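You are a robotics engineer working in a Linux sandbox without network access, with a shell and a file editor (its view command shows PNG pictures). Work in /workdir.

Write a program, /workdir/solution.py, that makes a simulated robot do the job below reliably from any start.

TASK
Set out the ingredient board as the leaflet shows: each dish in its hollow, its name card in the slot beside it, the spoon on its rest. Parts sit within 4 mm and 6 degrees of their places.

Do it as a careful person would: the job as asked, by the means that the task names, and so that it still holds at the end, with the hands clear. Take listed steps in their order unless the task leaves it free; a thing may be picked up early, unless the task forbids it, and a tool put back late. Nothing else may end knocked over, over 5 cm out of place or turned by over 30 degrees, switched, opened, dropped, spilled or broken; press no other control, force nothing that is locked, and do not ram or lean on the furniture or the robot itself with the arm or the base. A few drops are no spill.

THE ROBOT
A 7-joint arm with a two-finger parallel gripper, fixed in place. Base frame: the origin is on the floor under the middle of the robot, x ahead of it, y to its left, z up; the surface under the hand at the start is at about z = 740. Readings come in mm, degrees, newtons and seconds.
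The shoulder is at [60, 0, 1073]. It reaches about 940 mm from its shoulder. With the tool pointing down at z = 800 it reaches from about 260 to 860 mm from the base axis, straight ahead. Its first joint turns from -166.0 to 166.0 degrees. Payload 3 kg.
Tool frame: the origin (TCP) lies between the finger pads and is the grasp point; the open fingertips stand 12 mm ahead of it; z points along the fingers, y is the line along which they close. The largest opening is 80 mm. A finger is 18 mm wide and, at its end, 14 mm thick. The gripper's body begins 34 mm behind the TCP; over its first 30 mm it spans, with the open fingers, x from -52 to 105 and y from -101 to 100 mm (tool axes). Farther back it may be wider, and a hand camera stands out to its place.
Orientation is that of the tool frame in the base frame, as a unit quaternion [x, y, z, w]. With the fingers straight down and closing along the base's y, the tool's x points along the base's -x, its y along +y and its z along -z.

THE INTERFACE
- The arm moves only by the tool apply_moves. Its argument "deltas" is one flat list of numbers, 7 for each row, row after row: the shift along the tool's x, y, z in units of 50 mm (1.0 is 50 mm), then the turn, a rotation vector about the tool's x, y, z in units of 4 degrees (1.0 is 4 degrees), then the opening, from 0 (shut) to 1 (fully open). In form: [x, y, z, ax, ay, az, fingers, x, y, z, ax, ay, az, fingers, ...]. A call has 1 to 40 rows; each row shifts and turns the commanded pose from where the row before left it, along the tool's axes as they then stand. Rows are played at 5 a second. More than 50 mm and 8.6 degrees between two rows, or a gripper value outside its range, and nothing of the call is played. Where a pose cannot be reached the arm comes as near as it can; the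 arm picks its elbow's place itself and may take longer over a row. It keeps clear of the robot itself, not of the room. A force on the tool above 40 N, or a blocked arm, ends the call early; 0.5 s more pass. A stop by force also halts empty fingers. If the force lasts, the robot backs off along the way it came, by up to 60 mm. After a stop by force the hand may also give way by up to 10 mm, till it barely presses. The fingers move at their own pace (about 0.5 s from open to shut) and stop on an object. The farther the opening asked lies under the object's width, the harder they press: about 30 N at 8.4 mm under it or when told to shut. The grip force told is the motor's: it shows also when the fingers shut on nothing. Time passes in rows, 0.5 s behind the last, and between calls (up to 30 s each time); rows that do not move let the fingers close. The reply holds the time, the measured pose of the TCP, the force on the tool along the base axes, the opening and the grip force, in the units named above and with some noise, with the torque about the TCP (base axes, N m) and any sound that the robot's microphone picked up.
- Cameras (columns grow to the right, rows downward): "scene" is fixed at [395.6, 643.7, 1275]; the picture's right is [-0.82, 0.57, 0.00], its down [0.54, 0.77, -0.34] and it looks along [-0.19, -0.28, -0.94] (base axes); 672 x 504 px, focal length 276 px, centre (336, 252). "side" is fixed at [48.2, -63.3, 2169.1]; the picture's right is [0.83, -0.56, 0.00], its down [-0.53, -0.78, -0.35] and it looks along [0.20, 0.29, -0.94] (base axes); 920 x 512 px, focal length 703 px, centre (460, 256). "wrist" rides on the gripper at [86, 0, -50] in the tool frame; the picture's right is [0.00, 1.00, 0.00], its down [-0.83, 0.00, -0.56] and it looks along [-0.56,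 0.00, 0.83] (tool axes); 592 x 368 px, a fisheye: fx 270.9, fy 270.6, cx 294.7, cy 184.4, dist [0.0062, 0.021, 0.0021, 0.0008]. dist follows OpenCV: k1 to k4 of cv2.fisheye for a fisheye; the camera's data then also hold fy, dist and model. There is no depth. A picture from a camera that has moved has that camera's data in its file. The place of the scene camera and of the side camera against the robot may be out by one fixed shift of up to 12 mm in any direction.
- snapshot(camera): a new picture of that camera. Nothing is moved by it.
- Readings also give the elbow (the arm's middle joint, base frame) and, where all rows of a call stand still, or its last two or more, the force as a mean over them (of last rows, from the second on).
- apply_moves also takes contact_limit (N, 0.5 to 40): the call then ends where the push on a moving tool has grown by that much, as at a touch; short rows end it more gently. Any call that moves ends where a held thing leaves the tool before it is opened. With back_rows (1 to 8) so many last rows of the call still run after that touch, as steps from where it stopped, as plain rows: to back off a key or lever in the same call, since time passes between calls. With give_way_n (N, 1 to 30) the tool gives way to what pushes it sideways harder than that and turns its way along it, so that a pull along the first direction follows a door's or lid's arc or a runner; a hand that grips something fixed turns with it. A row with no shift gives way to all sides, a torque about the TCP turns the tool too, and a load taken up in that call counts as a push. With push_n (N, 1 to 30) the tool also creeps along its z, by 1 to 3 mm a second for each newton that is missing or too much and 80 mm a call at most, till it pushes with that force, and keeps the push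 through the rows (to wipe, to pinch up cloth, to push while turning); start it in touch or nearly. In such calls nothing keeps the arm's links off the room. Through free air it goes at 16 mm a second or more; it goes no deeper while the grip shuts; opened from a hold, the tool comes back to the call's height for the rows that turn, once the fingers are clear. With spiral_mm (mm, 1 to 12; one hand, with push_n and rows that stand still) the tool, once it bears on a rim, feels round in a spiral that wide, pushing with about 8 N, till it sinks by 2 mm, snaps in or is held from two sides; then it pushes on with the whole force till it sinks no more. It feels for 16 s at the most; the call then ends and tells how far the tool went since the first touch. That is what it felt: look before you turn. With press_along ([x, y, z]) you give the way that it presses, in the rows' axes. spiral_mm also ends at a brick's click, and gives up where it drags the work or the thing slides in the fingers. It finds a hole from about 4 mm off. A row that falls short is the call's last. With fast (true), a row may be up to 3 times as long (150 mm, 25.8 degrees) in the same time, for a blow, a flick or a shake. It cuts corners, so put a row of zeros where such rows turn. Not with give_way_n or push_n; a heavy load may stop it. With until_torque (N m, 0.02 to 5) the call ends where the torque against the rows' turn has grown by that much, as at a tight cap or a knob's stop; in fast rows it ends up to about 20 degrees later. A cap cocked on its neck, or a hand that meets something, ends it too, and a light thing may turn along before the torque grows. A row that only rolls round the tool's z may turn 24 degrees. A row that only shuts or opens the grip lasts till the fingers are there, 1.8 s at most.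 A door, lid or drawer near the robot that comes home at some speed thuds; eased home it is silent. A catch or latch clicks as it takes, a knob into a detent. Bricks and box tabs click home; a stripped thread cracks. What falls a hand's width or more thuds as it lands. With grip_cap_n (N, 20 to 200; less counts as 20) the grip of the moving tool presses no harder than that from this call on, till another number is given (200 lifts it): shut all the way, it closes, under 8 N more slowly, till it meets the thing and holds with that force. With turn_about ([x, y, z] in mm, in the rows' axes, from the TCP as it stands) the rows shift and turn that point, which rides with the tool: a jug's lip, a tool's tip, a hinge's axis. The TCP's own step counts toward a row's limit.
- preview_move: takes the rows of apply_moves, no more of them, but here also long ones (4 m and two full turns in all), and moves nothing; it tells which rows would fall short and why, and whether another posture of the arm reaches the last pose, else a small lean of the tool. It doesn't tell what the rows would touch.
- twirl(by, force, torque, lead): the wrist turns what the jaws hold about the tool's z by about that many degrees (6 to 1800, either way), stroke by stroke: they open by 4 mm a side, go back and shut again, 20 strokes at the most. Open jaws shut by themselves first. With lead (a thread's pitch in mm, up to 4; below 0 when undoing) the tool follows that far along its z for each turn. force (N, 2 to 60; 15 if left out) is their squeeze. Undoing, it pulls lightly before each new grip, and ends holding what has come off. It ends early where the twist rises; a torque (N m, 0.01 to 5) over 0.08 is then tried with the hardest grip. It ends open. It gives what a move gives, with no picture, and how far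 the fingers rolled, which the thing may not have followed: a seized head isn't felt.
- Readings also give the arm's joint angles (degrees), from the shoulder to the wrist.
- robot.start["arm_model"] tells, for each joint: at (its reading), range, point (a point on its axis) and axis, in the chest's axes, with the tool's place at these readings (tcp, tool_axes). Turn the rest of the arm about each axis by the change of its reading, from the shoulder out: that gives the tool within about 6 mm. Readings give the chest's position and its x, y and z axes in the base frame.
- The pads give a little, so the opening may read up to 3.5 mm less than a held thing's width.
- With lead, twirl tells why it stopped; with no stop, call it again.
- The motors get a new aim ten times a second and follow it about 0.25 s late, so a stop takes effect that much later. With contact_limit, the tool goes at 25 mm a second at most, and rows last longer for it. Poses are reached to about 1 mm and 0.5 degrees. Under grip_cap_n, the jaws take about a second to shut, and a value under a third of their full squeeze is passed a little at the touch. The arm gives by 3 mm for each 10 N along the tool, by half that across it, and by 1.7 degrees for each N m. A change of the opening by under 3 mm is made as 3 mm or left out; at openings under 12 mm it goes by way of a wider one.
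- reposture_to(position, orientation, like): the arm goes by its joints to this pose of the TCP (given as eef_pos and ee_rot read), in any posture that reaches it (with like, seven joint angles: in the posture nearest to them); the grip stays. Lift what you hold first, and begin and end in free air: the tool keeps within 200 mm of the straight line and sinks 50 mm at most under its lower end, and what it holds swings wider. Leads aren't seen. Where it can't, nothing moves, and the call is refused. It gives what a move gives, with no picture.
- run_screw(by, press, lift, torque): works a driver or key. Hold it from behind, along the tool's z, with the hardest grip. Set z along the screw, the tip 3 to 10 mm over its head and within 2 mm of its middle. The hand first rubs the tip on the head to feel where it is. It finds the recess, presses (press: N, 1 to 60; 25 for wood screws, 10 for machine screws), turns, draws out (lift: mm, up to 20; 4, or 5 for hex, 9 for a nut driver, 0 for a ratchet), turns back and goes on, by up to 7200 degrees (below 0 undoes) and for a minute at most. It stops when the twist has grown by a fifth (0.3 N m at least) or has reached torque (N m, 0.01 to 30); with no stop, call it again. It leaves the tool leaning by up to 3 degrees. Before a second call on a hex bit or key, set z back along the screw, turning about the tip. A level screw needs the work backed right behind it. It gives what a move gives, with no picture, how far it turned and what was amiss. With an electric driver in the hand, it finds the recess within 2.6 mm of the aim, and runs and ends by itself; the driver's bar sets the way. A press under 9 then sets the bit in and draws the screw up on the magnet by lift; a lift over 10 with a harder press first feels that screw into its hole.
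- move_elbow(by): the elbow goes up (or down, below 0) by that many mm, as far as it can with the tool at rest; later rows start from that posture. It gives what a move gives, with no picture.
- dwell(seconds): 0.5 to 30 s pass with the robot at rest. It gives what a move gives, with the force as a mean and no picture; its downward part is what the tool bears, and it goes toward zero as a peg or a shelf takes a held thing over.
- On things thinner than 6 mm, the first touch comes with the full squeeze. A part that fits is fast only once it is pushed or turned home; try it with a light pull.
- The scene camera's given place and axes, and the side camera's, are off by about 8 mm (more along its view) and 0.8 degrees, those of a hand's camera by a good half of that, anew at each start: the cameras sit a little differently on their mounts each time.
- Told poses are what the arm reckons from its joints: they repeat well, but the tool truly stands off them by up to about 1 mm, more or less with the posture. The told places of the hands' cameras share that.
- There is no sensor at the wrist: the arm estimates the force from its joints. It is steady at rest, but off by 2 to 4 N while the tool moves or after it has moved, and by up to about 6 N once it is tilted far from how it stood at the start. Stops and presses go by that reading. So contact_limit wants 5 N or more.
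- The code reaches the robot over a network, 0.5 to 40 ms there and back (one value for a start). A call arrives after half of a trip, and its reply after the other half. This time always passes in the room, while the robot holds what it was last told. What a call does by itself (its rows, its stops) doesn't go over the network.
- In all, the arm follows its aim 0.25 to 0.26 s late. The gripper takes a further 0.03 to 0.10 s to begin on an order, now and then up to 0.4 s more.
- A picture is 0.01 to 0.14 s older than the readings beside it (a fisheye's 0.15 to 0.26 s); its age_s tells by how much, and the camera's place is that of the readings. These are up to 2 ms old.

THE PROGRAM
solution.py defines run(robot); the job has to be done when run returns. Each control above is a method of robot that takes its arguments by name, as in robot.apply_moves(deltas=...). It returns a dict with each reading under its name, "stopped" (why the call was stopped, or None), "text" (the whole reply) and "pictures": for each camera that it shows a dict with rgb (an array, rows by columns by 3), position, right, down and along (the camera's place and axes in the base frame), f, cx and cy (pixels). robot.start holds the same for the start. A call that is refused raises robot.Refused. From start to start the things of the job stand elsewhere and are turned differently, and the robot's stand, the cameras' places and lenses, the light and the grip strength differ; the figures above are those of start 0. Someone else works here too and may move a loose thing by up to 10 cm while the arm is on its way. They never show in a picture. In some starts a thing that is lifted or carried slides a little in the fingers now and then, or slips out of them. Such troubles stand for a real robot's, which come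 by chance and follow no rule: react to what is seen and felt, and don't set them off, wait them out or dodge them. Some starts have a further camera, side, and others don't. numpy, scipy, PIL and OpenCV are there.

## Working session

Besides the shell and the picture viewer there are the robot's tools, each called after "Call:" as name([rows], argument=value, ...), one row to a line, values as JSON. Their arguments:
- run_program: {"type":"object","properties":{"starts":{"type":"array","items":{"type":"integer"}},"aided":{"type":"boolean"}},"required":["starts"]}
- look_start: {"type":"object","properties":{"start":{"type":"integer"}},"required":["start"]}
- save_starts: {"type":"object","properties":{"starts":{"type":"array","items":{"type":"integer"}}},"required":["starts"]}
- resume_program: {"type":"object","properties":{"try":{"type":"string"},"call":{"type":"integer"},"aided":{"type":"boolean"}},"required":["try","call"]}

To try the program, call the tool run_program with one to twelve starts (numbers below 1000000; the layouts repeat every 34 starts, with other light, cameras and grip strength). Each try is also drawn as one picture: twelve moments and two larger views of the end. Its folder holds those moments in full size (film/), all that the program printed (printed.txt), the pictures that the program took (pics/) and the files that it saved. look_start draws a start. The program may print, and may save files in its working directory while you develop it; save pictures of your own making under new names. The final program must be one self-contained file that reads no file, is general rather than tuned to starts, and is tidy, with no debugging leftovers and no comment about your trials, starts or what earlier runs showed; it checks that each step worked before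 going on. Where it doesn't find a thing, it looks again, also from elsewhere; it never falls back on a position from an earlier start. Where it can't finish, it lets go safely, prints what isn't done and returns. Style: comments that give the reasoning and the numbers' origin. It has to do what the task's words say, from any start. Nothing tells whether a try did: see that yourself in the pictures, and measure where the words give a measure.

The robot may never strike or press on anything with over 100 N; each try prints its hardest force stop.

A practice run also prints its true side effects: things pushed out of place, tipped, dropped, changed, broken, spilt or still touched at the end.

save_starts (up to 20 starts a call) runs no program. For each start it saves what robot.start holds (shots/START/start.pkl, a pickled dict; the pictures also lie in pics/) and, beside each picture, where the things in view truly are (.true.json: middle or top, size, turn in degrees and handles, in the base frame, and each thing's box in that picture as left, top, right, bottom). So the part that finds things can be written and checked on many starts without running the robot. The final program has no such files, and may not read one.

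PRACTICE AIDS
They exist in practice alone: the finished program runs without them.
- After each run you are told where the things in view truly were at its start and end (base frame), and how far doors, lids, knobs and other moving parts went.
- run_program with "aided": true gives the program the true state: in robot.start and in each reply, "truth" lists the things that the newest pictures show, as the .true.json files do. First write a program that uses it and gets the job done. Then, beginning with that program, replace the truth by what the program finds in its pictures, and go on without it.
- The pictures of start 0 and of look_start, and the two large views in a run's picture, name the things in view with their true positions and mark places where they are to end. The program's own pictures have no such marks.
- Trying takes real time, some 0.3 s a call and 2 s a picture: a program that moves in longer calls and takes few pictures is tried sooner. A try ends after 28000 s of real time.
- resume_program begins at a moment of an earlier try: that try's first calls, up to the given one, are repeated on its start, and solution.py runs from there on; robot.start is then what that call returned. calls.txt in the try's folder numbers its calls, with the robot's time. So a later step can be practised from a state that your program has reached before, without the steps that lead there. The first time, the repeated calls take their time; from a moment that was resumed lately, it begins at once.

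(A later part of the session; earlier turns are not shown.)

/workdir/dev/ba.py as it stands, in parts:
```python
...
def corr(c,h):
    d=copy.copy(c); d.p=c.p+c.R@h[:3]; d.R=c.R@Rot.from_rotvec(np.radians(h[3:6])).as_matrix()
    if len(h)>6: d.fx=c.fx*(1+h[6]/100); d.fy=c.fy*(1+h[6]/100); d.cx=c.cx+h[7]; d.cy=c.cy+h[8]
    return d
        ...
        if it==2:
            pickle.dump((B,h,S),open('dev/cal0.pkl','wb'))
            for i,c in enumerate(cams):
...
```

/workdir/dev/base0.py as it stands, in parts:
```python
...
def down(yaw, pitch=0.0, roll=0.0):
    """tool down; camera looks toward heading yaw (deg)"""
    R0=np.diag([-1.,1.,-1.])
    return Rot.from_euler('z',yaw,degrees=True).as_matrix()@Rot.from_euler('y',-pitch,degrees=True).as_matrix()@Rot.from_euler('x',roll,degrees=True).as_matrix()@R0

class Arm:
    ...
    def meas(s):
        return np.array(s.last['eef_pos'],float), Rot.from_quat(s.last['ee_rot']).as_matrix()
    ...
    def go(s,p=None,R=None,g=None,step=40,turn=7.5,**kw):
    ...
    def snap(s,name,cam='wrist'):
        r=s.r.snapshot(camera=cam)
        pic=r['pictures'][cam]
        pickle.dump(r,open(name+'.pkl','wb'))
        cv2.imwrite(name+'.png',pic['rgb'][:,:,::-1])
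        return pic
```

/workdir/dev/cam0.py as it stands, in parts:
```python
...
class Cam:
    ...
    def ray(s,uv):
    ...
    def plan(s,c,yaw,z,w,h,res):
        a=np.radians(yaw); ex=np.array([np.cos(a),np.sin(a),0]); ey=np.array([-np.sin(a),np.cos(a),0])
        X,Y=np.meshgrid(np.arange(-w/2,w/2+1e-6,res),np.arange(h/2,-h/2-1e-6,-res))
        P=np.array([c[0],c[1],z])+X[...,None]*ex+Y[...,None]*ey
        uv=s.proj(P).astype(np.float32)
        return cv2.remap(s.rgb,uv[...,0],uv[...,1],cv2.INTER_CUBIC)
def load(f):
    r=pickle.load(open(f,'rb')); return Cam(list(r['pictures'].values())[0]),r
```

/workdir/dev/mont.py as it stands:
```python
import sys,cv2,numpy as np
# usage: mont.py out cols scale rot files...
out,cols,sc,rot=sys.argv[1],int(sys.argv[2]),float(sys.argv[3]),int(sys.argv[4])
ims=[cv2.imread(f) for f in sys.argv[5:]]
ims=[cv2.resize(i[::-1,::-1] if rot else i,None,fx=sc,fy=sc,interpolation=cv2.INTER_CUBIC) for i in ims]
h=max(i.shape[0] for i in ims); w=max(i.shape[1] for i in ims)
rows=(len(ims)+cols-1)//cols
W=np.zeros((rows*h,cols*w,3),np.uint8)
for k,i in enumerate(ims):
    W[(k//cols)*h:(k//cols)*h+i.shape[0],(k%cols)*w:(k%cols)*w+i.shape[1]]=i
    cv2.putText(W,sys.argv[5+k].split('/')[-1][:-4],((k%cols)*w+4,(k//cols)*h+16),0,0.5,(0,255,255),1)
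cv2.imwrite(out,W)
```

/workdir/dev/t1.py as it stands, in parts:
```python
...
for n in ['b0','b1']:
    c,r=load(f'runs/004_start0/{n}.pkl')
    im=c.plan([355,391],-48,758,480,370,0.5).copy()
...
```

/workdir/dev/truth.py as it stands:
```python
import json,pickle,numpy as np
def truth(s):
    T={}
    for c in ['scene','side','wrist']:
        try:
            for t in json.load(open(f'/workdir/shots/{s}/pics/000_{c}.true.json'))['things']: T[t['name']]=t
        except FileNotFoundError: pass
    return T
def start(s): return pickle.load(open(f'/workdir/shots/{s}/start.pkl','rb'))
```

Call:
run_program(starts=[0], aided=true)

```text
start 0: the program ran to its end; ended at 101 s after 123 calls; force stops 0; side effects: none; picture: runs/008_start0/film.png
truly, at the start (base frame, mm): ingredient board middle [355.0, 391.0, 756.0], turned -48.0 degrees; pointing spoon middle [105.0, 560.0, 754.0], turned 45.0 degrees; potato portion dish middle [134.0, 805.0, 771.0], turned -134.0 degrees; potato name card middle [534.0, 142.0, 765.0], turned -45.0 degrees; tomato portion dish middle [646.0, 132.0, 765.0], turned -29.0 degrees; tomato name card middle [664.0, 272.0, 765.0], turned -45.0 degrees; chilli portion dish middle [274.0, 735.0, 765.0], turned -102.0 degrees; chilli name card middle [599.0, 207.0, 765.0], turned -45.0 degrees; ginger portion dish middle [602.0, -14.0, 765.0], turned -147.0 degrees; ginger name card middle [501.0, 110.0, 765.0], turned -45.0 degrees; onion portion dish middle [185.0, 647.0, 765.0], turned -45.0 degrees; onion name card middle [696.0, 305.0, 765.0], turned -45.0 degrees; fenugreek portion dish middle [766.0, 193.0, 771.0], turned -45.0 degrees; fenugreek name card middle [631.0, 240.0, 765.0], turned -45.0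 degrees; carrot portion dish middle [23.0, 688.0, 771.0], turned -25.0 degrees; carrot name card middle [566.0, 175.0, 765.0], turned -45.0 degrees
truly, at the end (base frame, mm): ingredient board middle [355.0, 391.0, 756.0], turned -48.0 degrees; pointing spoon middle [105.0, 560.0, 754.0], turned 45.0 degrees; potato portion dish middle [134.0, 805.0, 771.0], turned -134.0 degrees; potato name card middle [534.0, 142.0, 765.0], turned -45.0 degrees; tomato portion dish middle [646.0, 132.0, 765.0], turned -29.0 degrees; tomato name card middle [664.0, 272.0, 765.0], turned -45.0 degrees; chilli portion dish middle [274.0, 735.0, 765.0], turned -102.0 degrees; chilli name card middle [599.0, 207.0, 765.0], turned -45.0 degrees; ginger portion dish middle [602.0, -14.0, 765.0], turned -147.0 degrees; ginger name card middle [423.0, 215.0, 769.0], turned -48.0 degrees; onion portion dish middle [185.0, 647.0, 765.0], turned -45.0 degrees; onion name card middle [696.0, 305.0, 765.0], turned -45.0 degrees; fenugreek portion dish middle [766.0, 193.0, 771.0], turned -45.0 degrees; fenugreek name card middle [631.0, 240.0, 765.0], turned -45.0 degrees; carrot portion dish middle [23.0, 688.0, 771.0], turned -25.0 degrees; carrot name card middle [566.0, 175.0, 765.0], turned -45.0 degrees
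ches the last pose from here; it does with the tool turned by [21.0, -21.0, 0.0] degrees about the base axes)', 'truth': [{'name': 'ingredient board', 'centre': [355.0, 391.0, 756.0], 'size': [440.0, 330.0, 33.0], 'yaw': -48.0, 'tilt': 0, 'foot_top_z': [740.0, 773.0]}, {'name': 'pointing spoon', 'centre': [105.0, 560.0, 754.0], 'size': [125.0, 23.0, 6.0], 'yaw': 45.0, 'tilt': 0, 'foot_top_z': [751.0, 757.0]}, {'name': 'potato portion dish', 'centre': [134.0, 805.0, 771.0], 'size': [120.0, 120.0, 54.0], 'yaw': -134.0, 'tilt': 0, 'foot_top_z': [744.0, 798.0]}, {'name': 'potato name card', 'centre': [534.0, 142.0, 765.0], 'size': [46.0, 3.0, 42.0], 'yaw': -45.0, 'tilt': 0, 'foot_top_z': [744.0, 786.0]}, {'name': 'tomato portion dish', 'centre': [646.0, 132.0, 765.0], 'size': [76.0, 76.0, 42.0], 'yaw': -29.0, 'tilt': 0, 'foot_top_z': [744.0, 786.0]}, {'name': 'tomato name card', 'centre': [664.0, 272.0, 765.0], 'size': [46.0, 3.0, 42.0], 'yaw': -45.0, 'tilt': 0, 'foot_top_z': [744.0, 786.0]}, {'name': 'chilli portion dish', 'centre': [274.0, 735.0, 765.0], 'size': [76.0, 76.0, 42.0], 'yaw': -102.0, 'tilt': 0, 'foot_top_z': [744.0, 786.0]}, {'name': 'chilli name card', 'centre': [599.0, 207.0, 765.0], 'size': [46.0, 3.0, 42.0], 'yaw': -45.0, 'tilt': 0, 'foot_top_z': [744.0, 786.0]}, {'name': 'ginger portion dish', 'centre': [602.0, -14.0, 765.0], 'size': [76.0, 76.0, 42.0], 'yaw': -147.0, 'tilt': 0, 'foot_top_z': [744.0, 786.0]}, {'name': 'ginger name card', 'centre': [423.0, 215.0, 769.0], 'size': [46.0, 3.0, 42.0], 'yaw': -48.0, 'tilt': 8, 'foot_top_z': [748.0, 790.0]}, {'name': 'onion portion dish', 'centre': [185.0, 647.0, 765.0], 'size': [76.0, 76.0, 42.0], 'yaw': -45.0, 'tilt': 0, 'foot_top_z': [744.0, 786.0]}, {'name': 'onion name card', 'centre': [696.0, 305.0, 765.0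], 'size': [46.0, 3.0, 42.0], 'yaw': -45.0, 'tilt': 0, 'foot_top_z': [744.0, 786.0]}, {'name': 'fenugreek portion dish', 'centre': [766.0, 193.0, 771.0], 'size': [120.0, 120.0, 54.0], 'yaw': -45.0, 'tilt': 0, 'foot_top_z': [744.0, 798.0]}, {'name': 'fenugreek name card', 'centre': [631.0, 240.0, 765.0], 'size': [46.0, 3.0, 42.0], 'yaw': -45.0, 'tilt': 0, 'foot_top_z': [744.0, 786.0]}, {'name': 'carrot portion dish', 'centre': [23.0, 688.0, 771.0], 'size': [120.0, 120.0, 54.0], 'yaw': -25.0, 'tilt': 0, 'foot_top_z': [744.0, 798.0]}, {'name': 'carrot name card', 'centre': [566.0, 175.0, 765.0], 'size': [46.0, 3.0, 42.0], 'yaw': -45.0, 'tilt': 0, 'foot_top_z': [744.0, 786.0]}], 'pictures': {}}
```

```bash
cd /workdir; sed "s/'truth'.*//" runs/008_start0/printed.txt | cut -c1-420; cd runs/008_start0; python3 ../../dev/mont.py ../../v/a.png 2 1.4 1 k0.png k1.png k2.png k3.png k4.png k5.png
```

```text
     fine [ 0.4  0.4 -1. ] [-0.26 -0.02  0.03]
     fine [-0.3 -0.7  0.7] [ 0.12 -0.3   0.13]
     fine [ 0.5  0.5 -0.6] [-0.08  0.41  0.13]
     fine [-0.3 -0.6  0.4] [ 0.12 -0.3  -0.33]
    ginger [501.0, 110.0, 765.0] -45.0 0 [744.0, 786.0] | eef [500.8, 109.6, 784.3] w 20.3 0.1 F [-0.8, -1.3, 0.4]
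    ginger [501.0, 110.0, 765.0] -45.0 1 [744.0, 786.0] | eef [500.7, 109.5, 784.4] w 2.3 29.7 F [-0.8, -1.4, 0.3]
    ginger [501.0, 109.0, 789.0] -45.0 0 [768.0, 810.0] | eef [500.7, 109.3, 808.6] w 2.3 29.9 F [-1.3, -1.2, -1.2]
     fine [ 0.7   0.57 -0.4 ] [-0.05 -0.1  -0.14]
     fine [-0.3  -0.53 -0.2 ] [ 0.01 -0.26 -0.14]
     fine [-0.4   0.77 -0.1 ] [-0.13  0.56  0.37]
     fine [ 0.5  -0.13  0.8 ] [ 0.01 -0.26 -0.14]
0 0 start [0.54 0.19] end [ 0.03  0.38 -9.3 ] [-2.0, -0.2, -0.1] True
    ginger [424.0, 217.0, 769.0] -48.0 1 [748.0, 790.0] | eef [424.0, 217.6, 788.5] w 2.3 30.2 F [-2.0, -0.2, -0.1]
0 0.4 start [-0.03  0.16] end [ 0.39  0.32 -9.5 ] [-1.2, -0.2, 1.8] True
0 -0.4 start [ 0.31 -0.96] end [ 0.32  0.39 -9.3 ] [-0.1, -1.9, 0.5] True
0 0.8 start [-0.63  0.84] end [-0.26  0.64 -9.3 ] [-0.6, -2.3, 2.1] True
0 -0.8 start [-0.28 -0.42] end [ 0.28 -0.25 -9.5 ] [-1.2, -1.5, 2.6] True
0 1.2 start [-0.09  1.43] end [ 0.31  0.53 -9.7 ] [-0.1, -0.7, 1.6] True
0 -1.2 start [-0.27 -0.7 ] end [-0.36 -0.21 -9.3 ] [0.0, -1.0, 0.5] True
1 0 start [ 0.28 -0.39] end [ 0.97  0.07 -9.3 ] [1.4, -1.1, 1.0] True
-1 0 start [-1.73  0.22] end [-1.18  0.53 -9.4 ] [-1.4, -0.7, 1.7] True
2 0 start [0.87 0.7 ] end [ 1.17  0.29 -9.6 ] [-2.1, -1.6, 0.6] True
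-2 0 start [-1.41 -0.47] end [-1.64 -0.13 -9.5 ] [-1.3, -0.1, 0.5] True
0 0 start [0.19 0.1 ] end [ 0.18  0.38 -9.7 ] [-0.9, -1.5, 2.7] True
    ginger [424.0, 217.0, 769.0] -48.0 0 [748.0, 790.0] | eef [424.1, 217.5, 788.1] w 2.3 30.7 F [-0.9, -1.5, 2.7]
    ginger [423.0, 215.0, 769.0] -48.0 8 [748.0, 790.0] | eef [423.8, 217.4, 838.4] w 20.3 0.0 F [0.5, -0.1, -1.0]
780 {'stopped': None, 'text': 'every row is in reach', 'every row is in reach': '', 
790 {'stopped': None, 'text': 'every row is in reach', 'every row is in reach': '', 
795 {'stopped': None, 'text': 'every row is in reach', 'every row is in reach': '', 
800 {'stopped': None, 'text': 'every row is in reach', 'every row is in reach': '', 
805 {'stopped': None, 'text': 'would fall short: row 1 (row 1: the arm is stretched; short by 3.0 mm and 0.0 degrees; no clear posture reaches the last pose from here; it does with the tool turned by [21.0, -21.0, 0.0] degrees about the base axes)', 'would fall short': 'row 1 (row 1: the arm is stretched; short by 3.0 mm and 0.0 degrees; no clear posture reaches the last pose from here; it does with the tool turned b
```

View /workdir/v/a.png

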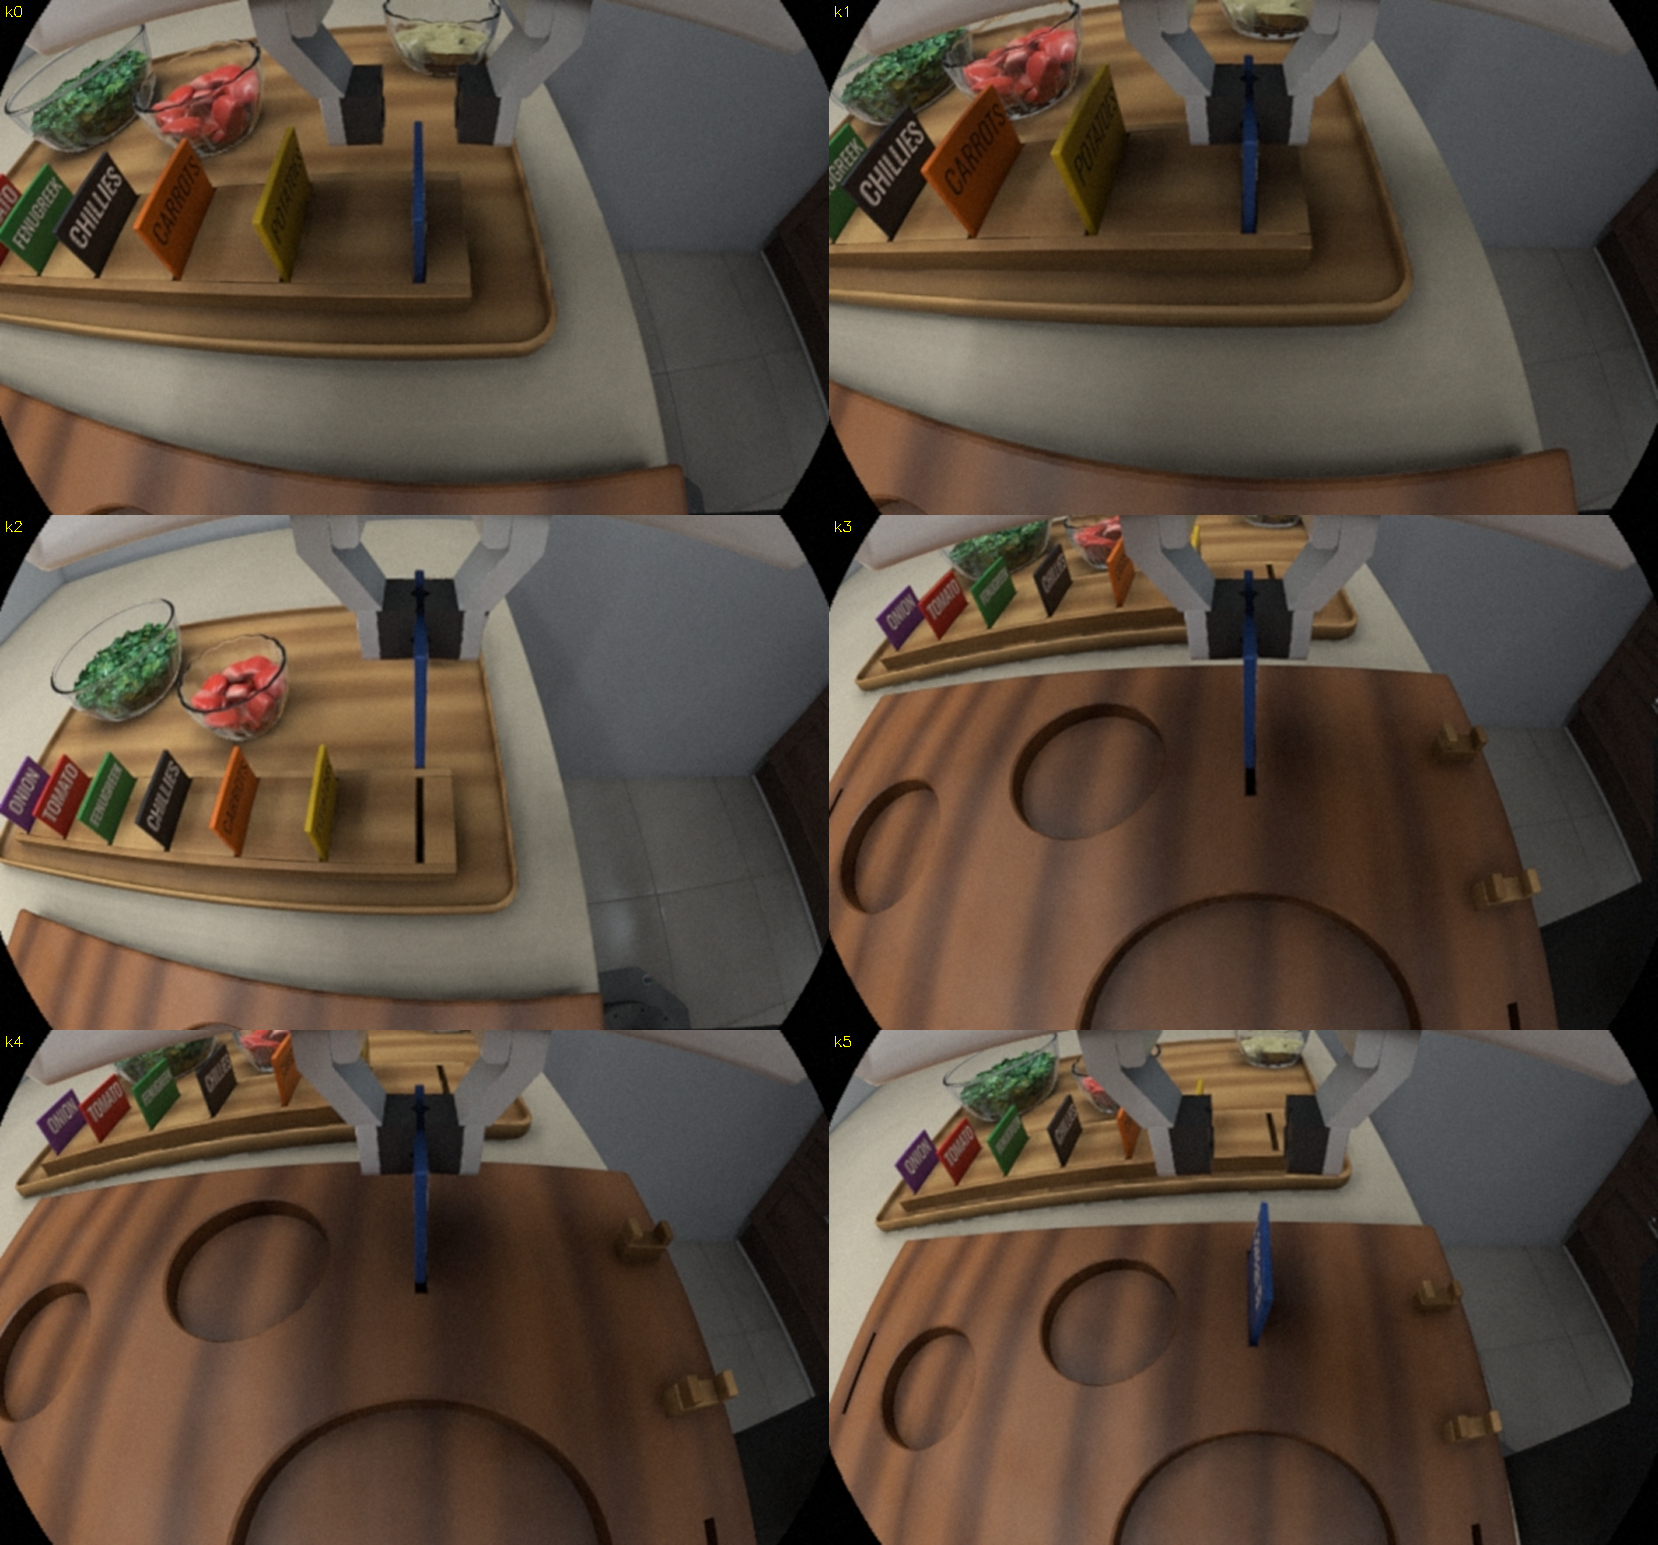

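```bash
cd /workdir; cat dev/base0.py > solution.py; cat >> solution.py <<'EOF'

def run(robot):
    T={t['name']:t for t in robot.start['truth']}
    a=Arm(robot)
    B=[354.64,391.0,757.4,-47.79]
    ex=np.array([np.cos(np.radians(B[3])),np.sin(np.radians(B[3])),0]); ey=np.array([-ex[1],ex[0],0])
    def bp(x,y,z): return np.array([B[0],B[1],z])+x*ex+y*ey
    def tl(n):
        for t in a.last['truth']:
            if t['name']==n: return t['tilt'],t['foot_top_z'][0]
    def err(): 
        mp,mR=a.meas(); return (mp-a.p).round(2),np.degrees(Rot.from_matrix(mR@a.R.T).as_rotvec()).round(2)
    n='ginger name card'; c=np.array(T[n]['centre'])
    R=down(-45)
    a.go([c[0],c[1],900],R,0.25); a.go([c[0],c[1],810])
    for i in range(6): print(err()); a.go()
    for i in range(4): a.last=robot.dwell(seconds=1); print('dwell',err())
    for i in range(6): a.go(a.p+[0.3,0,0]); print('step',err())
    a.go([c[0],c[1],810])
    a.go(a.p+[0,0,-26],contact_limit=6); a.go(g=0); a.go()
    zc=a.last['eef_pos'][2]-744
    a.go(a.p+[0,0,25],step=10);a.go(a.p+[0,0,60])
    R=down(B[3])
    a.go(bp(175,-65.5,870),R); a.snap('k3')
    rng=np.random.default_rng(0)
    for k in range(24):
        v=k%4; dy=[0,0.5,-0.5][(k//4)%3]
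        a.go(bp(175,-65.5+dy,757.4+zc+3),R)
        if v<2 or v==3:
            a.go(a.p+[0,0,-22],step=3,contact_limit=6)
            if v==1: a.go(a.p+[0,0,0.7])
            if v==3: a.go(a.p+[0,0,2])
        else:
            a.go(bp(175,-65.5+dy,748+zc+0.3),step=3,contact_limit=6)
        e=a.meas()[0]-bp(175,-65.5,748+zc); t0=tl(n); F=a.last['force']; er=err()[1]
        a.go(g=0.1); t1=tl(n); w=a.last['gripper_width']; a.go(g=0.25); t2=tl(n); a.go(a.p+[0,0,30]); t3=tl(n)
        print(v,dy,np.round([e@ex,e@ey,e[2]],2),np.round(er@ex,2),F,t0,t1,w,t2,t3)
        a.go(bp(175,-65.5,748+40)); a.go(g=0); a.go(); zc=a.last['eef_pos'][2]-748
EOF
```

```text
(no output)
```

Call:
run_program(starts=[0], aided=true)

```text
start 0: the program ran to its end; ended at 219 s after 230 calls; force stops 0; side effects: ing ginger card is still touched; picture: runs/009_start0/film.png
truly, at the start (base frame, mm): ingredient board middle [355.0, 391.0, 756.0], turned -48.0 degrees; pointing spoon middle [105.0, 560.0, 754.0], turned 45.0 degrees; potato portion dish middle [134.0, 805.0, 771.0], turned -134.0 degrees; potato name card middle [534.0, 142.0, 765.0], turned -45.0 degrees; tomato portion dish middle [646.0, 132.0, 765.0], turned -29.0 degrees; tomato name card middle [664.0, 272.0, 765.0], turned -45.0 degrees; chilli portion dish middle [274.0, 735.0, 765.0], turned -102.0 degrees; chilli name card middle [599.0, 207.0, 765.0], turned -45.0 degrees; ginger portion dish middle [602.0, -14.0, 765.0], turned -147.0 degrees; ginger name card middle [501.0, 110.0, 765.0], turned -45.0 degrees; onion portion dish middle [185.0, 647.0, 765.0], turned -45.0 degrees; onion name card middle [696.0, 305.0, 765.0], turned -45.0 degrees; fenugreek portion dish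 middle [766.0, 193.0, 771.0], turned -45.0 degrees; fenugreek name card middle [631.0, 240.0, 765.0], turned -45.0 degrees; carrot portion dish middle [23.0, 688.0, 771.0], turned -25.0 degrees; carrot name card middle [566.0, 175.0, 765.0], turned -45.0 degrees
truly, at the end (base frame, mm): ingredient board middle [355.0, 391.0, 756.0], turned -48.0 degrees; pointing spoon middle [105.0, 560.0, 754.0], turned 45.0 degrees; potato portion dish middle [134.0, 805.0, 771.0], turned -134.0 degrees; potato name card middle [534.0, 142.0, 765.0], turned -45.0 degrees; tomato portion dish middle [646.0, 132.0, 765.0], turned -29.0 degrees; tomato name card middle [664.0, 272.0, 765.0], turned -45.0 degrees; chilli portion dish middle [274.0, 735.0, 765.0], turned -102.0 degrees; chilli name card middle [599.0, 207.0, 765.0], turned -45.0 degrees; ginger portion dish middle [602.0, -14.0, 765.0], turned -147.0 degrees; ginger name card middle [424.0, 217.0, 769.0], turned -47.0 degrees; onion portion dish middle [185.0, 647.0, 765.0], turned -45.0 degrees; onion name card middle [696.0, 305.0, 765.0], turned -45.0 degrees; fenugreek portion dish middle [766.0, 193.0, 771.0], turned -45.0 degrees; fenugreek name card middle [631.0, 240.0, 765.0], turned -45.0 degrees; carrot portion dish middle [23.0, 688.0, 771.0], turned -25.0 degrees; carrot name card middle [566.0, 175.0, 765.0], turned -45.0 degrees
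02, -0.26,  0.08]))
step (array([-0.5, -0.8,  0.5]), array([ 0.02, -0.26,  0.08]))
step (array([-0.1,  0.1,  0.6]), array([ 0.02, -0.26,  0.08]))
step (array([-0.5,  0. ,  0.6]), array([ 0.02, -0.26,  0.08]))
0 0 [-0.13 -0.55 -0.2 ] 0.0 [1.1, -1.5, 4.2] (0, 748.0) (0, 748.0) 8.6 (0, 748.0) (0, 748.0)
1 0 [ 0.48 -0.03  1.  ] 0.15 [0.0, -1.1, -0.2] (0, 749.0) (3, 748.0) 8.6 (3, 748.0) (3, 748.0)
2 0 [-0.3  0.   0.3] -0.1 [-0.2, -0.7, 1.4] (0, 748.0) (3, 748.0) 8.6 (3, 748.0) (3, 748.0)
3 0 [-1.16  0.1   2.2 ] -0.04 [0.3, -0.6, -0.1] (0, 750.0) (0, 748.0) 8.6 (0, 748.0) (0, 748.0)
0 0.5 [0.03 0.52 0.3 ] 0.0 [-0.2, -0.1, 0.9] (1, 748.0) (4, 748.0) 8.6 (8, 748.0) (8, 748.0)
1 0.5 [-0.46  0.42 -0.1 ] 0.0 [1.5, -0.6, 0.6] (0, 748.0) (0, 748.0) 8.6 (0, 748.0) (0, 748.0)
2 0.5 [-0.25  0.5   0.1 ] 0.0 [0.4, -2.4, 0.1] (0, 748.0) (0, 748.0) 8.6 (0, 748.0) (0, 748.0)
3 0.5 [-0.03  0.3   2.  ] 0.0 [-1.5, -1.5, 1.1] (0, 750.0) (0, 748.0) 8.6 (0, 748.0) (0, 748.0)
0 -0.5 [ 0.22 -0.47 -0.2 ] 0.0 [-0.9, -2.1, 2.6] (0, 748.0) (0, 748.0) 8.6 (0, 748.0) (0, 748.0)
1 -0.5 [ 0.45 -0.95 10.5 ] 0.15 [-0.9, -1.0, -0.7] (0, 759.0) (0, 748.0) 8.6 (0, 748.0) (0, 748.0)
2 -0.5 [ 0.62 -0.02  0.3 ] -0.22 [-1.4, -0.4, 0.4] (1, 748.0) (0, 748.0) 8.6 (0, 748.0) (0, 748.0)
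3 -0.5 [0.26 0.17 2.  ] 0.0 [0.9, -0.1, -1.2] (0, 750.0) (0, 748.0) 8.6 (0, 748.0) (0, 748.0)
0 0 [ 0.48 -0.03  0.3 ] 0.0 [-0.7, -1.8, 0.4] (0, 748.0) (4, 748.0) 8.6 (4, 748.0) (4, 748.0)
1 0 [ 0.2  -0.18  0.  ] -0.04 [-0.1, -0.9, -1.2] (0, 748.0) (3, 748.0) 8.6 (3, 748.0) (3, 748.0)
2 0 [-0.73  0.13  0.6 ] 0.04 [-1.9, 0.9, 2.1] (0, 749.0) (4, 748.0) 8.6 (6, 748.0) (6, 748.0)
3 0 [-1.23  0.17  1.9 ] 0.1 [-1.5, -0.8, 1.1] (0, 750.0) (0, 748.0) 8.6 (0, 748.0) (0, 748.0)
0 0.5 [-0.74  0.27  0.3 ] 0.0 [-0.2, -2.2, 1.4] (0, 748.0) (0, 748.0) 8.6 (0, 748.0) (0, 748.0)
1 0.5 [0.32 0.39 1.1 ] 0.0 [0.1, -0.9, -0.5] (0, 749.0) (0, 748.0) 8.6 (0, 748.0) (0, 748.0)
2 0.5 [-0.11  0.51  0.6 ] -0.06 [-0.8, -0.6, 1.1] (0, 749.0) (4, 748.0) 8.6 (8, 748.0) (8, 748.0)
3 0.5 [0.17 0.52 2.  ] 0.0 [0.1, -2.2, 0.1] (0, 750.0) (0, 748.0) 8.6 (0, 748.0) (0, 748.0)
0 -0.5 [ 0.14 -0.26 -0.1 ] 0.0 [0.2, -1.1, 1.3] (0, 748.0) (2, 748.0) 8.6 (2, 748.0) (2, 748.0)
1 -0.5 [ 0.49 -0.31  0.9 ] 0.15 [-0.4, -0.7, 1.1] (0, 749.0) (0, 748.0) 8.6 (0, 748.0) (0, 748.0)
2 -0.5 [-0.33 -0.78  0.3 ] -0.1 [0.1, 0.3, -1.4] (0, 748.0) (4, 748.0) 8.6 (8, 748.0) (8, 748.0)
3 -0.5 [-0.55 -0.72  2.3 ] 0.0 [-0.3, -0.9, -1.0] (0, 750.0) (0, 748.0) 8.6 (0, 748.0) (0, 748.0)
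```

```bash
cd /workdir; cat $(ls -d runs/*/ | tail -1)printed.txt | sed 's/array//g' | head -22
```

```text
(([-0.2,  0. ,  0.5]), ([ 0.06, -0.15, -0.03]))
(([-0.7,  0. ,  0.3]), ([ 0.02, -0.26,  0.08]))
(([-0.6,  0. ,  0.3]), ([ 0.02, -0.26,  0.08]))
(([-0.6,  0. ,  0.3]), ([ 0.02, -0.26,  0.08]))
(([-0.6,  0. ,  0.3]), ([ 0.02, -0.26,  0.08]))
(([-0.6,  0. ,  0.3]), ([ 0.02, -0.26,  0.08]))
dwell (([-0.6,  0. ,  0.3]), ([ 0.02, -0.26,  0.08]))
dwell (([-0.6,  0. ,  0.3]), ([ 0.02, -0.26,  0.08]))
dwell (([-0.6,  0. ,  0.3]), ([ 0.02, -0.26,  0.08]))
dwell (([-0.6,  0. ,  0.3]), ([ 0.02, -0.26,  0.08]))
step (([-0.2, -0.5,  0.3]), ([ 0.06, -0.15, -0.03]))
step (([-0.7, -0.2,  0.4]), ([ 0.02, -0.26,  0.08]))
step (([-1. , -0.2,  0.4]), ([ 0.02, -0.26,  0.08]))
step (([-0.5, -0.8,  0.5]), ([ 0.02, -0.26,  0.08]))
step (([-0.1,  0.1,  0.6]), ([ 0.02, -0.26,  0.08]))
step (([-0.5,  0. ,  0.6]), ([ 0.02, -0.26,  0.08]))
0 0 [-0.13 -0.55 -0.2 ] 0.0 [1.1, -1.5, 4.2] (0, 748.0) (0, 748.0) 8.6 (0, 748.0) (0, 748.0)
1 0 [ 0.48 -0.03  1.  ] 0.15 [0.0, -1.1, -0.2] (0, 749.0) (3, 748.0) 8.6 (3, 748.0) (3, 748.0)
2 0 [-0.3  0.   0.3] -0.1 [-0.2, -0.7, 1.4] (0, 748.0) (3, 748.0) 8.6 (3, 748.0) (3, 748.0)
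3 0 [-1.16  0.1   2.2 ] -0.04 [0.3, -0.6, -0.1] (0, 750.0) (0, 748.0) 8.6 (0, 748.0) (0, 748.0)
0 0.5 [0.03 0.52 0.3 ] 0.0 [-0.2, -0.1, 0.9] (1, 748.0) (4, 748.0) 8.6 (8, 748.0) (8, 748.0)
1 0.5 [-0.46  0.42 -0.1 ] 0.0 [1.5, -0.6, 0.6] (0, 748.0) (0, 748.0) 8.6 (0, 748.0) (0, 748.0)
```

```bash
cd /workdir; cat > dev/t5.py <<'EOF'
import sys; sys.path.insert(0,'dev')
from truth import *
from cam0 import *
ims=[]
for s in range(34):
    T=truth(s); b=T['ingredient board']; st=start(s); yaw=b['yaw']
    if abs((yaw-T['onion name card']['yaw']+180)%360-180)>90: yaw+=180
    c=Cam(st['pictures']['side']); a=np.radians(yaw)
    cc=np.array(b['centre'][:2])+250*np.array([-np.sin(a),np.cos(a)])
    im=c.plan(cc,yaw,741,600,260,2).copy()
    for y in (165,246): cv2.line(im,(0,int((380-y)/2)),(300,int((380-y)/2)),(0,255,255),1)
    cv2.putText(im,str(s),(2,14),0,0.5,(255,0,0),2)
    ims.append(im)
ims+= [0*im]*2
cv2.imwrite('v/a.png',np.vstack([np.hstack(ims[i:i+6]) for i in range(0,36,6)])[:,:,::-1])
from ba import corr
B,h,S=pickle.load(open('dev/cal0.pkl','rb'))
# leaflet corners by triangulation (start 0); pixel positions read off the enlarged, turned views
def px(x,y,ox,oy): return np.array([591-((x-ox+0.5)/1.6-0.5),367-((y-oy+0.5)/1.6-0.5)])
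views={'l0':(0,0),'l1':(947,0),'l2':(0,589),'l3':(947,589),'l4':(0,1178),'l6':(947,1178)}
pts={'BL':{'l0':(252,438),'l1':(1314,541),'l2':(232,1114),'l3':(1078,1090),'l4':(94,1561),'l6':(1293,1587)},
 'BR':{'l0':(709,380),'l1':(1765,438),'l2':(733,1041),'l3':(1566,1054),'l4':(629,1521),'l6':(1786,1509)},
 'TL':{'l1':(1271,107),'l2':(190,716),'l3':(1038,738)},'TR':{'l1':(1750,127),'l3':(1536,686)}}
for k,v in pts.items():
    A=0;bb=0
    for n,p in v.items():
        c=corr(load(f'runs/004_start0/{n}.pkl')[0],h); d=c.ray(px(*p,*views[n])); M=np.eye(3)-np.outer(d,d); A=A+M; bb=bb+M@c.p
    P=np.linalg.solve(A,bb); a=np.radians(B[3]); q=P[:2]-B[:2]
    print(k,np.round([q@[np.cos(a),np.sin(a)],q@[-np.sin(a),np.cos(a)],P[2]]))
EOF
python3 dev/t5.py
```

```text
BL [-198.  217.  744.]
BR [211. 304. 744.]
TL [-225.  356. 1005.]
TR [ 178.  448. 1005.]
```

View /workdir/v/a.png

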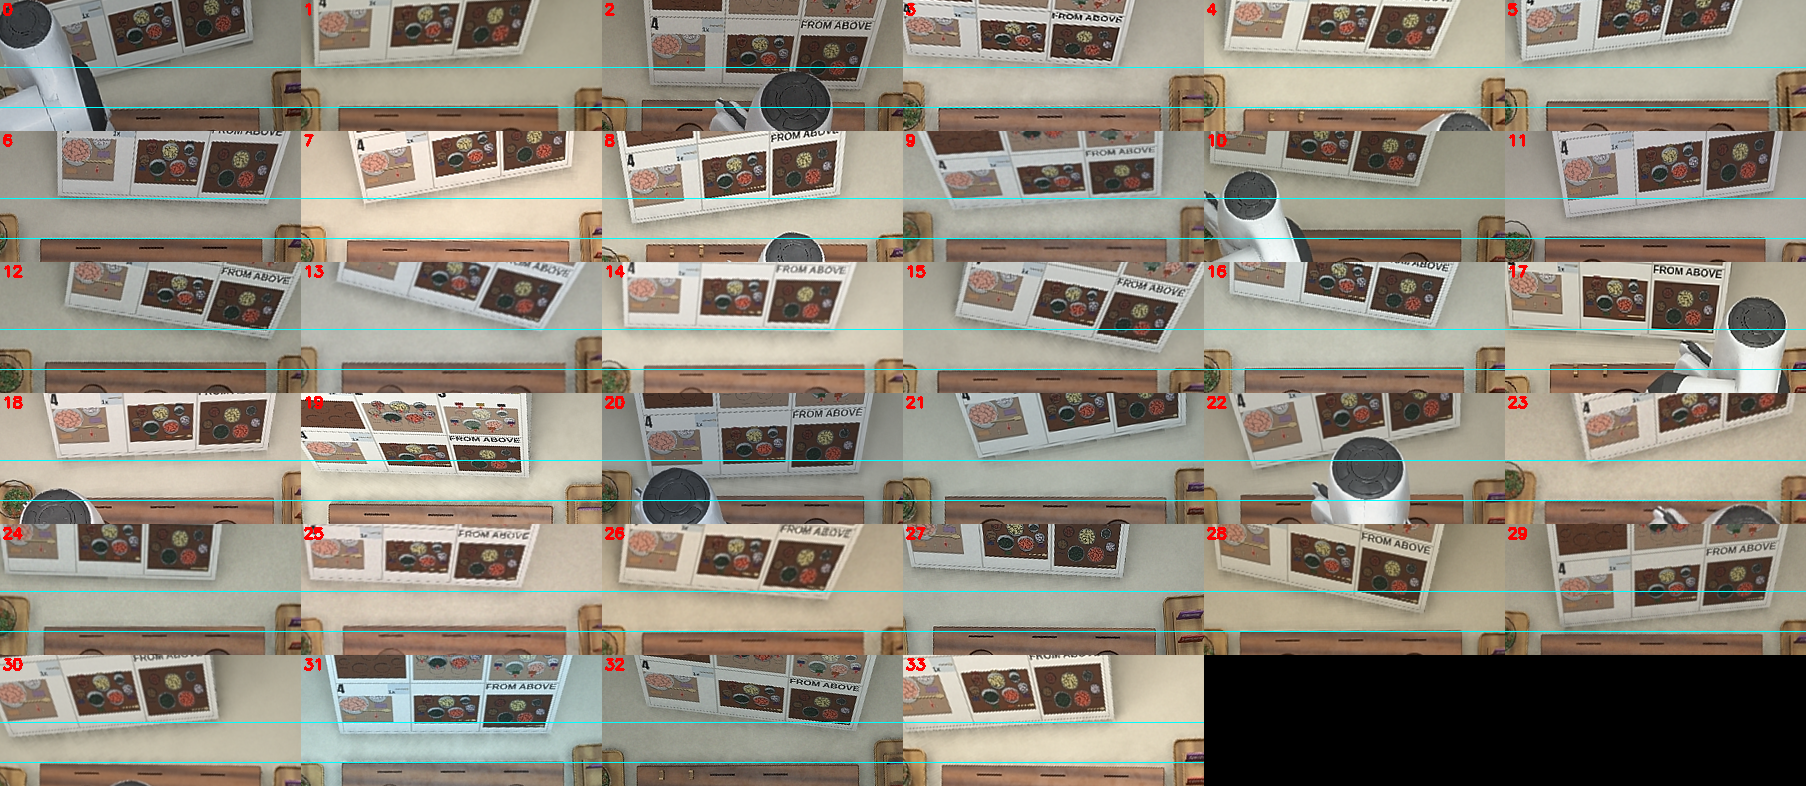

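```bash
cd /workdir; cat dev/base0.py > solution.py; cat >> solution.py <<'EOF'

def run(robot):
    T={t['name']:t for t in robot.start['truth']}
    a=Arm(robot)
    b=np.array(T['ingredient board']['centre']); h=T['ingredient board']['yaw']+90
    f=np.array([np.cos(np.radians(h)),np.sin(np.radians(h)),0]); l=np.array([-f[1],f[0],0])
    def at(u,v,z): 
        p=b+u*f+v*l; p[2]=z; return p
    k=0
    for (u,v,z,y,p) in [(0,0,1000,0,-34),(0,0,950,0,0),(0,0,980,-70,-20),(0,0,980,70,-20),(60,100,880,0,-15),(60,-100,880,0,-15)]:
        a.go(at(u,v,z),down(h+y,p)); a.go(); a.snap('b%02d'%k); k+=1
    for k,(u,v,z,p) in enumerate([(120,0,1000,15),(190,110,960,10),(190,-110,960,10),(220,-140,900,0),(220,140,900,0),(220,0,900,0)]):
        a.go(at(u,v,z),down(h,p)); a.go(); a.snap('l%d'%k)
    a.go(at(100,0,950),down(h),0.1)
    for v in [125,0,-125]:
        a.go(at(146,v,900),down(h-90))
        a.go(at(146,v,785),step=5,contact_limit=5); print(v,a.last['eef_pos'],a.last['force'],a.last['stopped'])
        if v==125: a.snap('side',cam='scene')
        a.go(at(146,v,900))
    a.go(at(120,0,1000),down(h,15),1); a.go(); a.snap('l9')
EOF
```

```text
(no output)
```

Call:
run_program(starts=[29], aided=true)

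```text
start 29: the program ran to its end; ended at 65 s after 50 calls; force stops 0; side effects: none; picture: runs/010_start29/film.png
truly, at the start (base frame, mm): ingredient board middle [447.0, 275.0, 756.0], turned -45.0 degrees; pointing spoon middle [177.0, 447.0, 754.0], turned 41.0 degrees; potato portion dish middle [197.0, 676.0, 771.0], turned -8.0 degrees; potato name card middle [605.0, 1.0, 765.0], turned -45.0 degrees; tomato portion dish middle [766.0, -76.0, 765.0], turned 130.0 degrees; tomato name card middle [735.0, 131.0, 765.0], turned -45.0 degrees; chilli portion dish middle [344.0, 598.0, 765.0], turned -49.0 degrees; chilli name card middle [670.0, 66.0, 765.0], turned -45.0 degrees; ginger portion dish middle [635.0, -117.0, 765.0], turned 103.0 degrees; ginger name card middle [572.0, -32.0, 765.0], turned -45.0 degrees; onion portion dish middle [262.0, 528.0, 765.0], turned -49.0 degrees; onion name card middle [767.0, 163.0, 765.0], turned -45.0 degrees; fenugreek portion dish middle [836.0, 52.0, 771.0], turned -45.0 degrees; fenugreek name card middle [702.0, 98.0, 765.0], turned -45.0 degrees; carrot portion dish middle [76.0, 518.0, 771.0], turned 0.0 degrees; carrot name card middle [637.0, 33.0, 765.0], turned -45.0 degrees
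truly, at the end (base frame, mm): ingredient board middle [447.0, 275.0, 756.0], turned -45.0 degrees; pointing spoon middle [177.0, 447.0, 754.0], turned 41.0 degrees; potato portion dish middle [197.0, 676.0, 771.0], turned -8.0 degrees; potato name card middle [605.0, 1.0, 765.0], turned -45.0 degrees; tomato portion dish middle [766.0, -76.0, 765.0], turned 130.0 degrees; tomato name card middle [735.0, 131.0, 765.0], turned -45.0 degrees; chilli portion dish middle [344.0, 598.0, 765.0], turned -49.0 degrees; chilli name card middle [670.0, 66.0, 765.0], turned -45.0 degrees; ginger portion dish middle [635.0, -117.0, 765.0], turned 103.0 degrees; ginger name card middle [572.0, -32.0, 765.0], turned -45.0 degrees; onion portion dish middle [262.0, 528.0, 765.0], turned -49.0 degrees; onion name card middle [767.0, 163.0, 765.0], turned -45.0 degrees; fenugreek portion dish middle [836.0, 52.0, 771.0], turned -45.0 degrees; fenugreek name card middle [702.0, 98.0, 765.0], turned -45.0 degrees; carrot portion dish middle [76.0, 518.0, 771.0], turned 0.0 degrees; carrot name card middle [637.0, 33.0, 765.0], turned -45.0 degrees
125 [462.6, 465.9, 783.9] [-0.1, 0.0, 1.0] None
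0 [550.6, 377.5, 784.4] [-0.4, 0.6, 1.4] None
-125 [639.4, 289.2, 784.6] [-1.4, 0.6, -0.1] None
```

```bash
cd /workdir/runs/010_start29; python3 ../../dev/mont.py ../../v/a.png 2 1.4 1 l0.png l9.png l3.png l4.png; python3 - <<'EOF'
import cv2,numpy as np
a=cv2.imread('../../v/a.png'); s=cv2.imread('side.png'); s=cv2.resize(s,None,fx=1.2,fy=1.2)
W=np.zeros((a.shape[0]+s.shape[0],a.shape[1],3),np.uint8); W[:a.shape[0]]=a; W[a.shape[0]:,:s.shape[1]]=s
cv2.imwrite('../../v/a.png',W)
EOF
```

```text
(no output)
```

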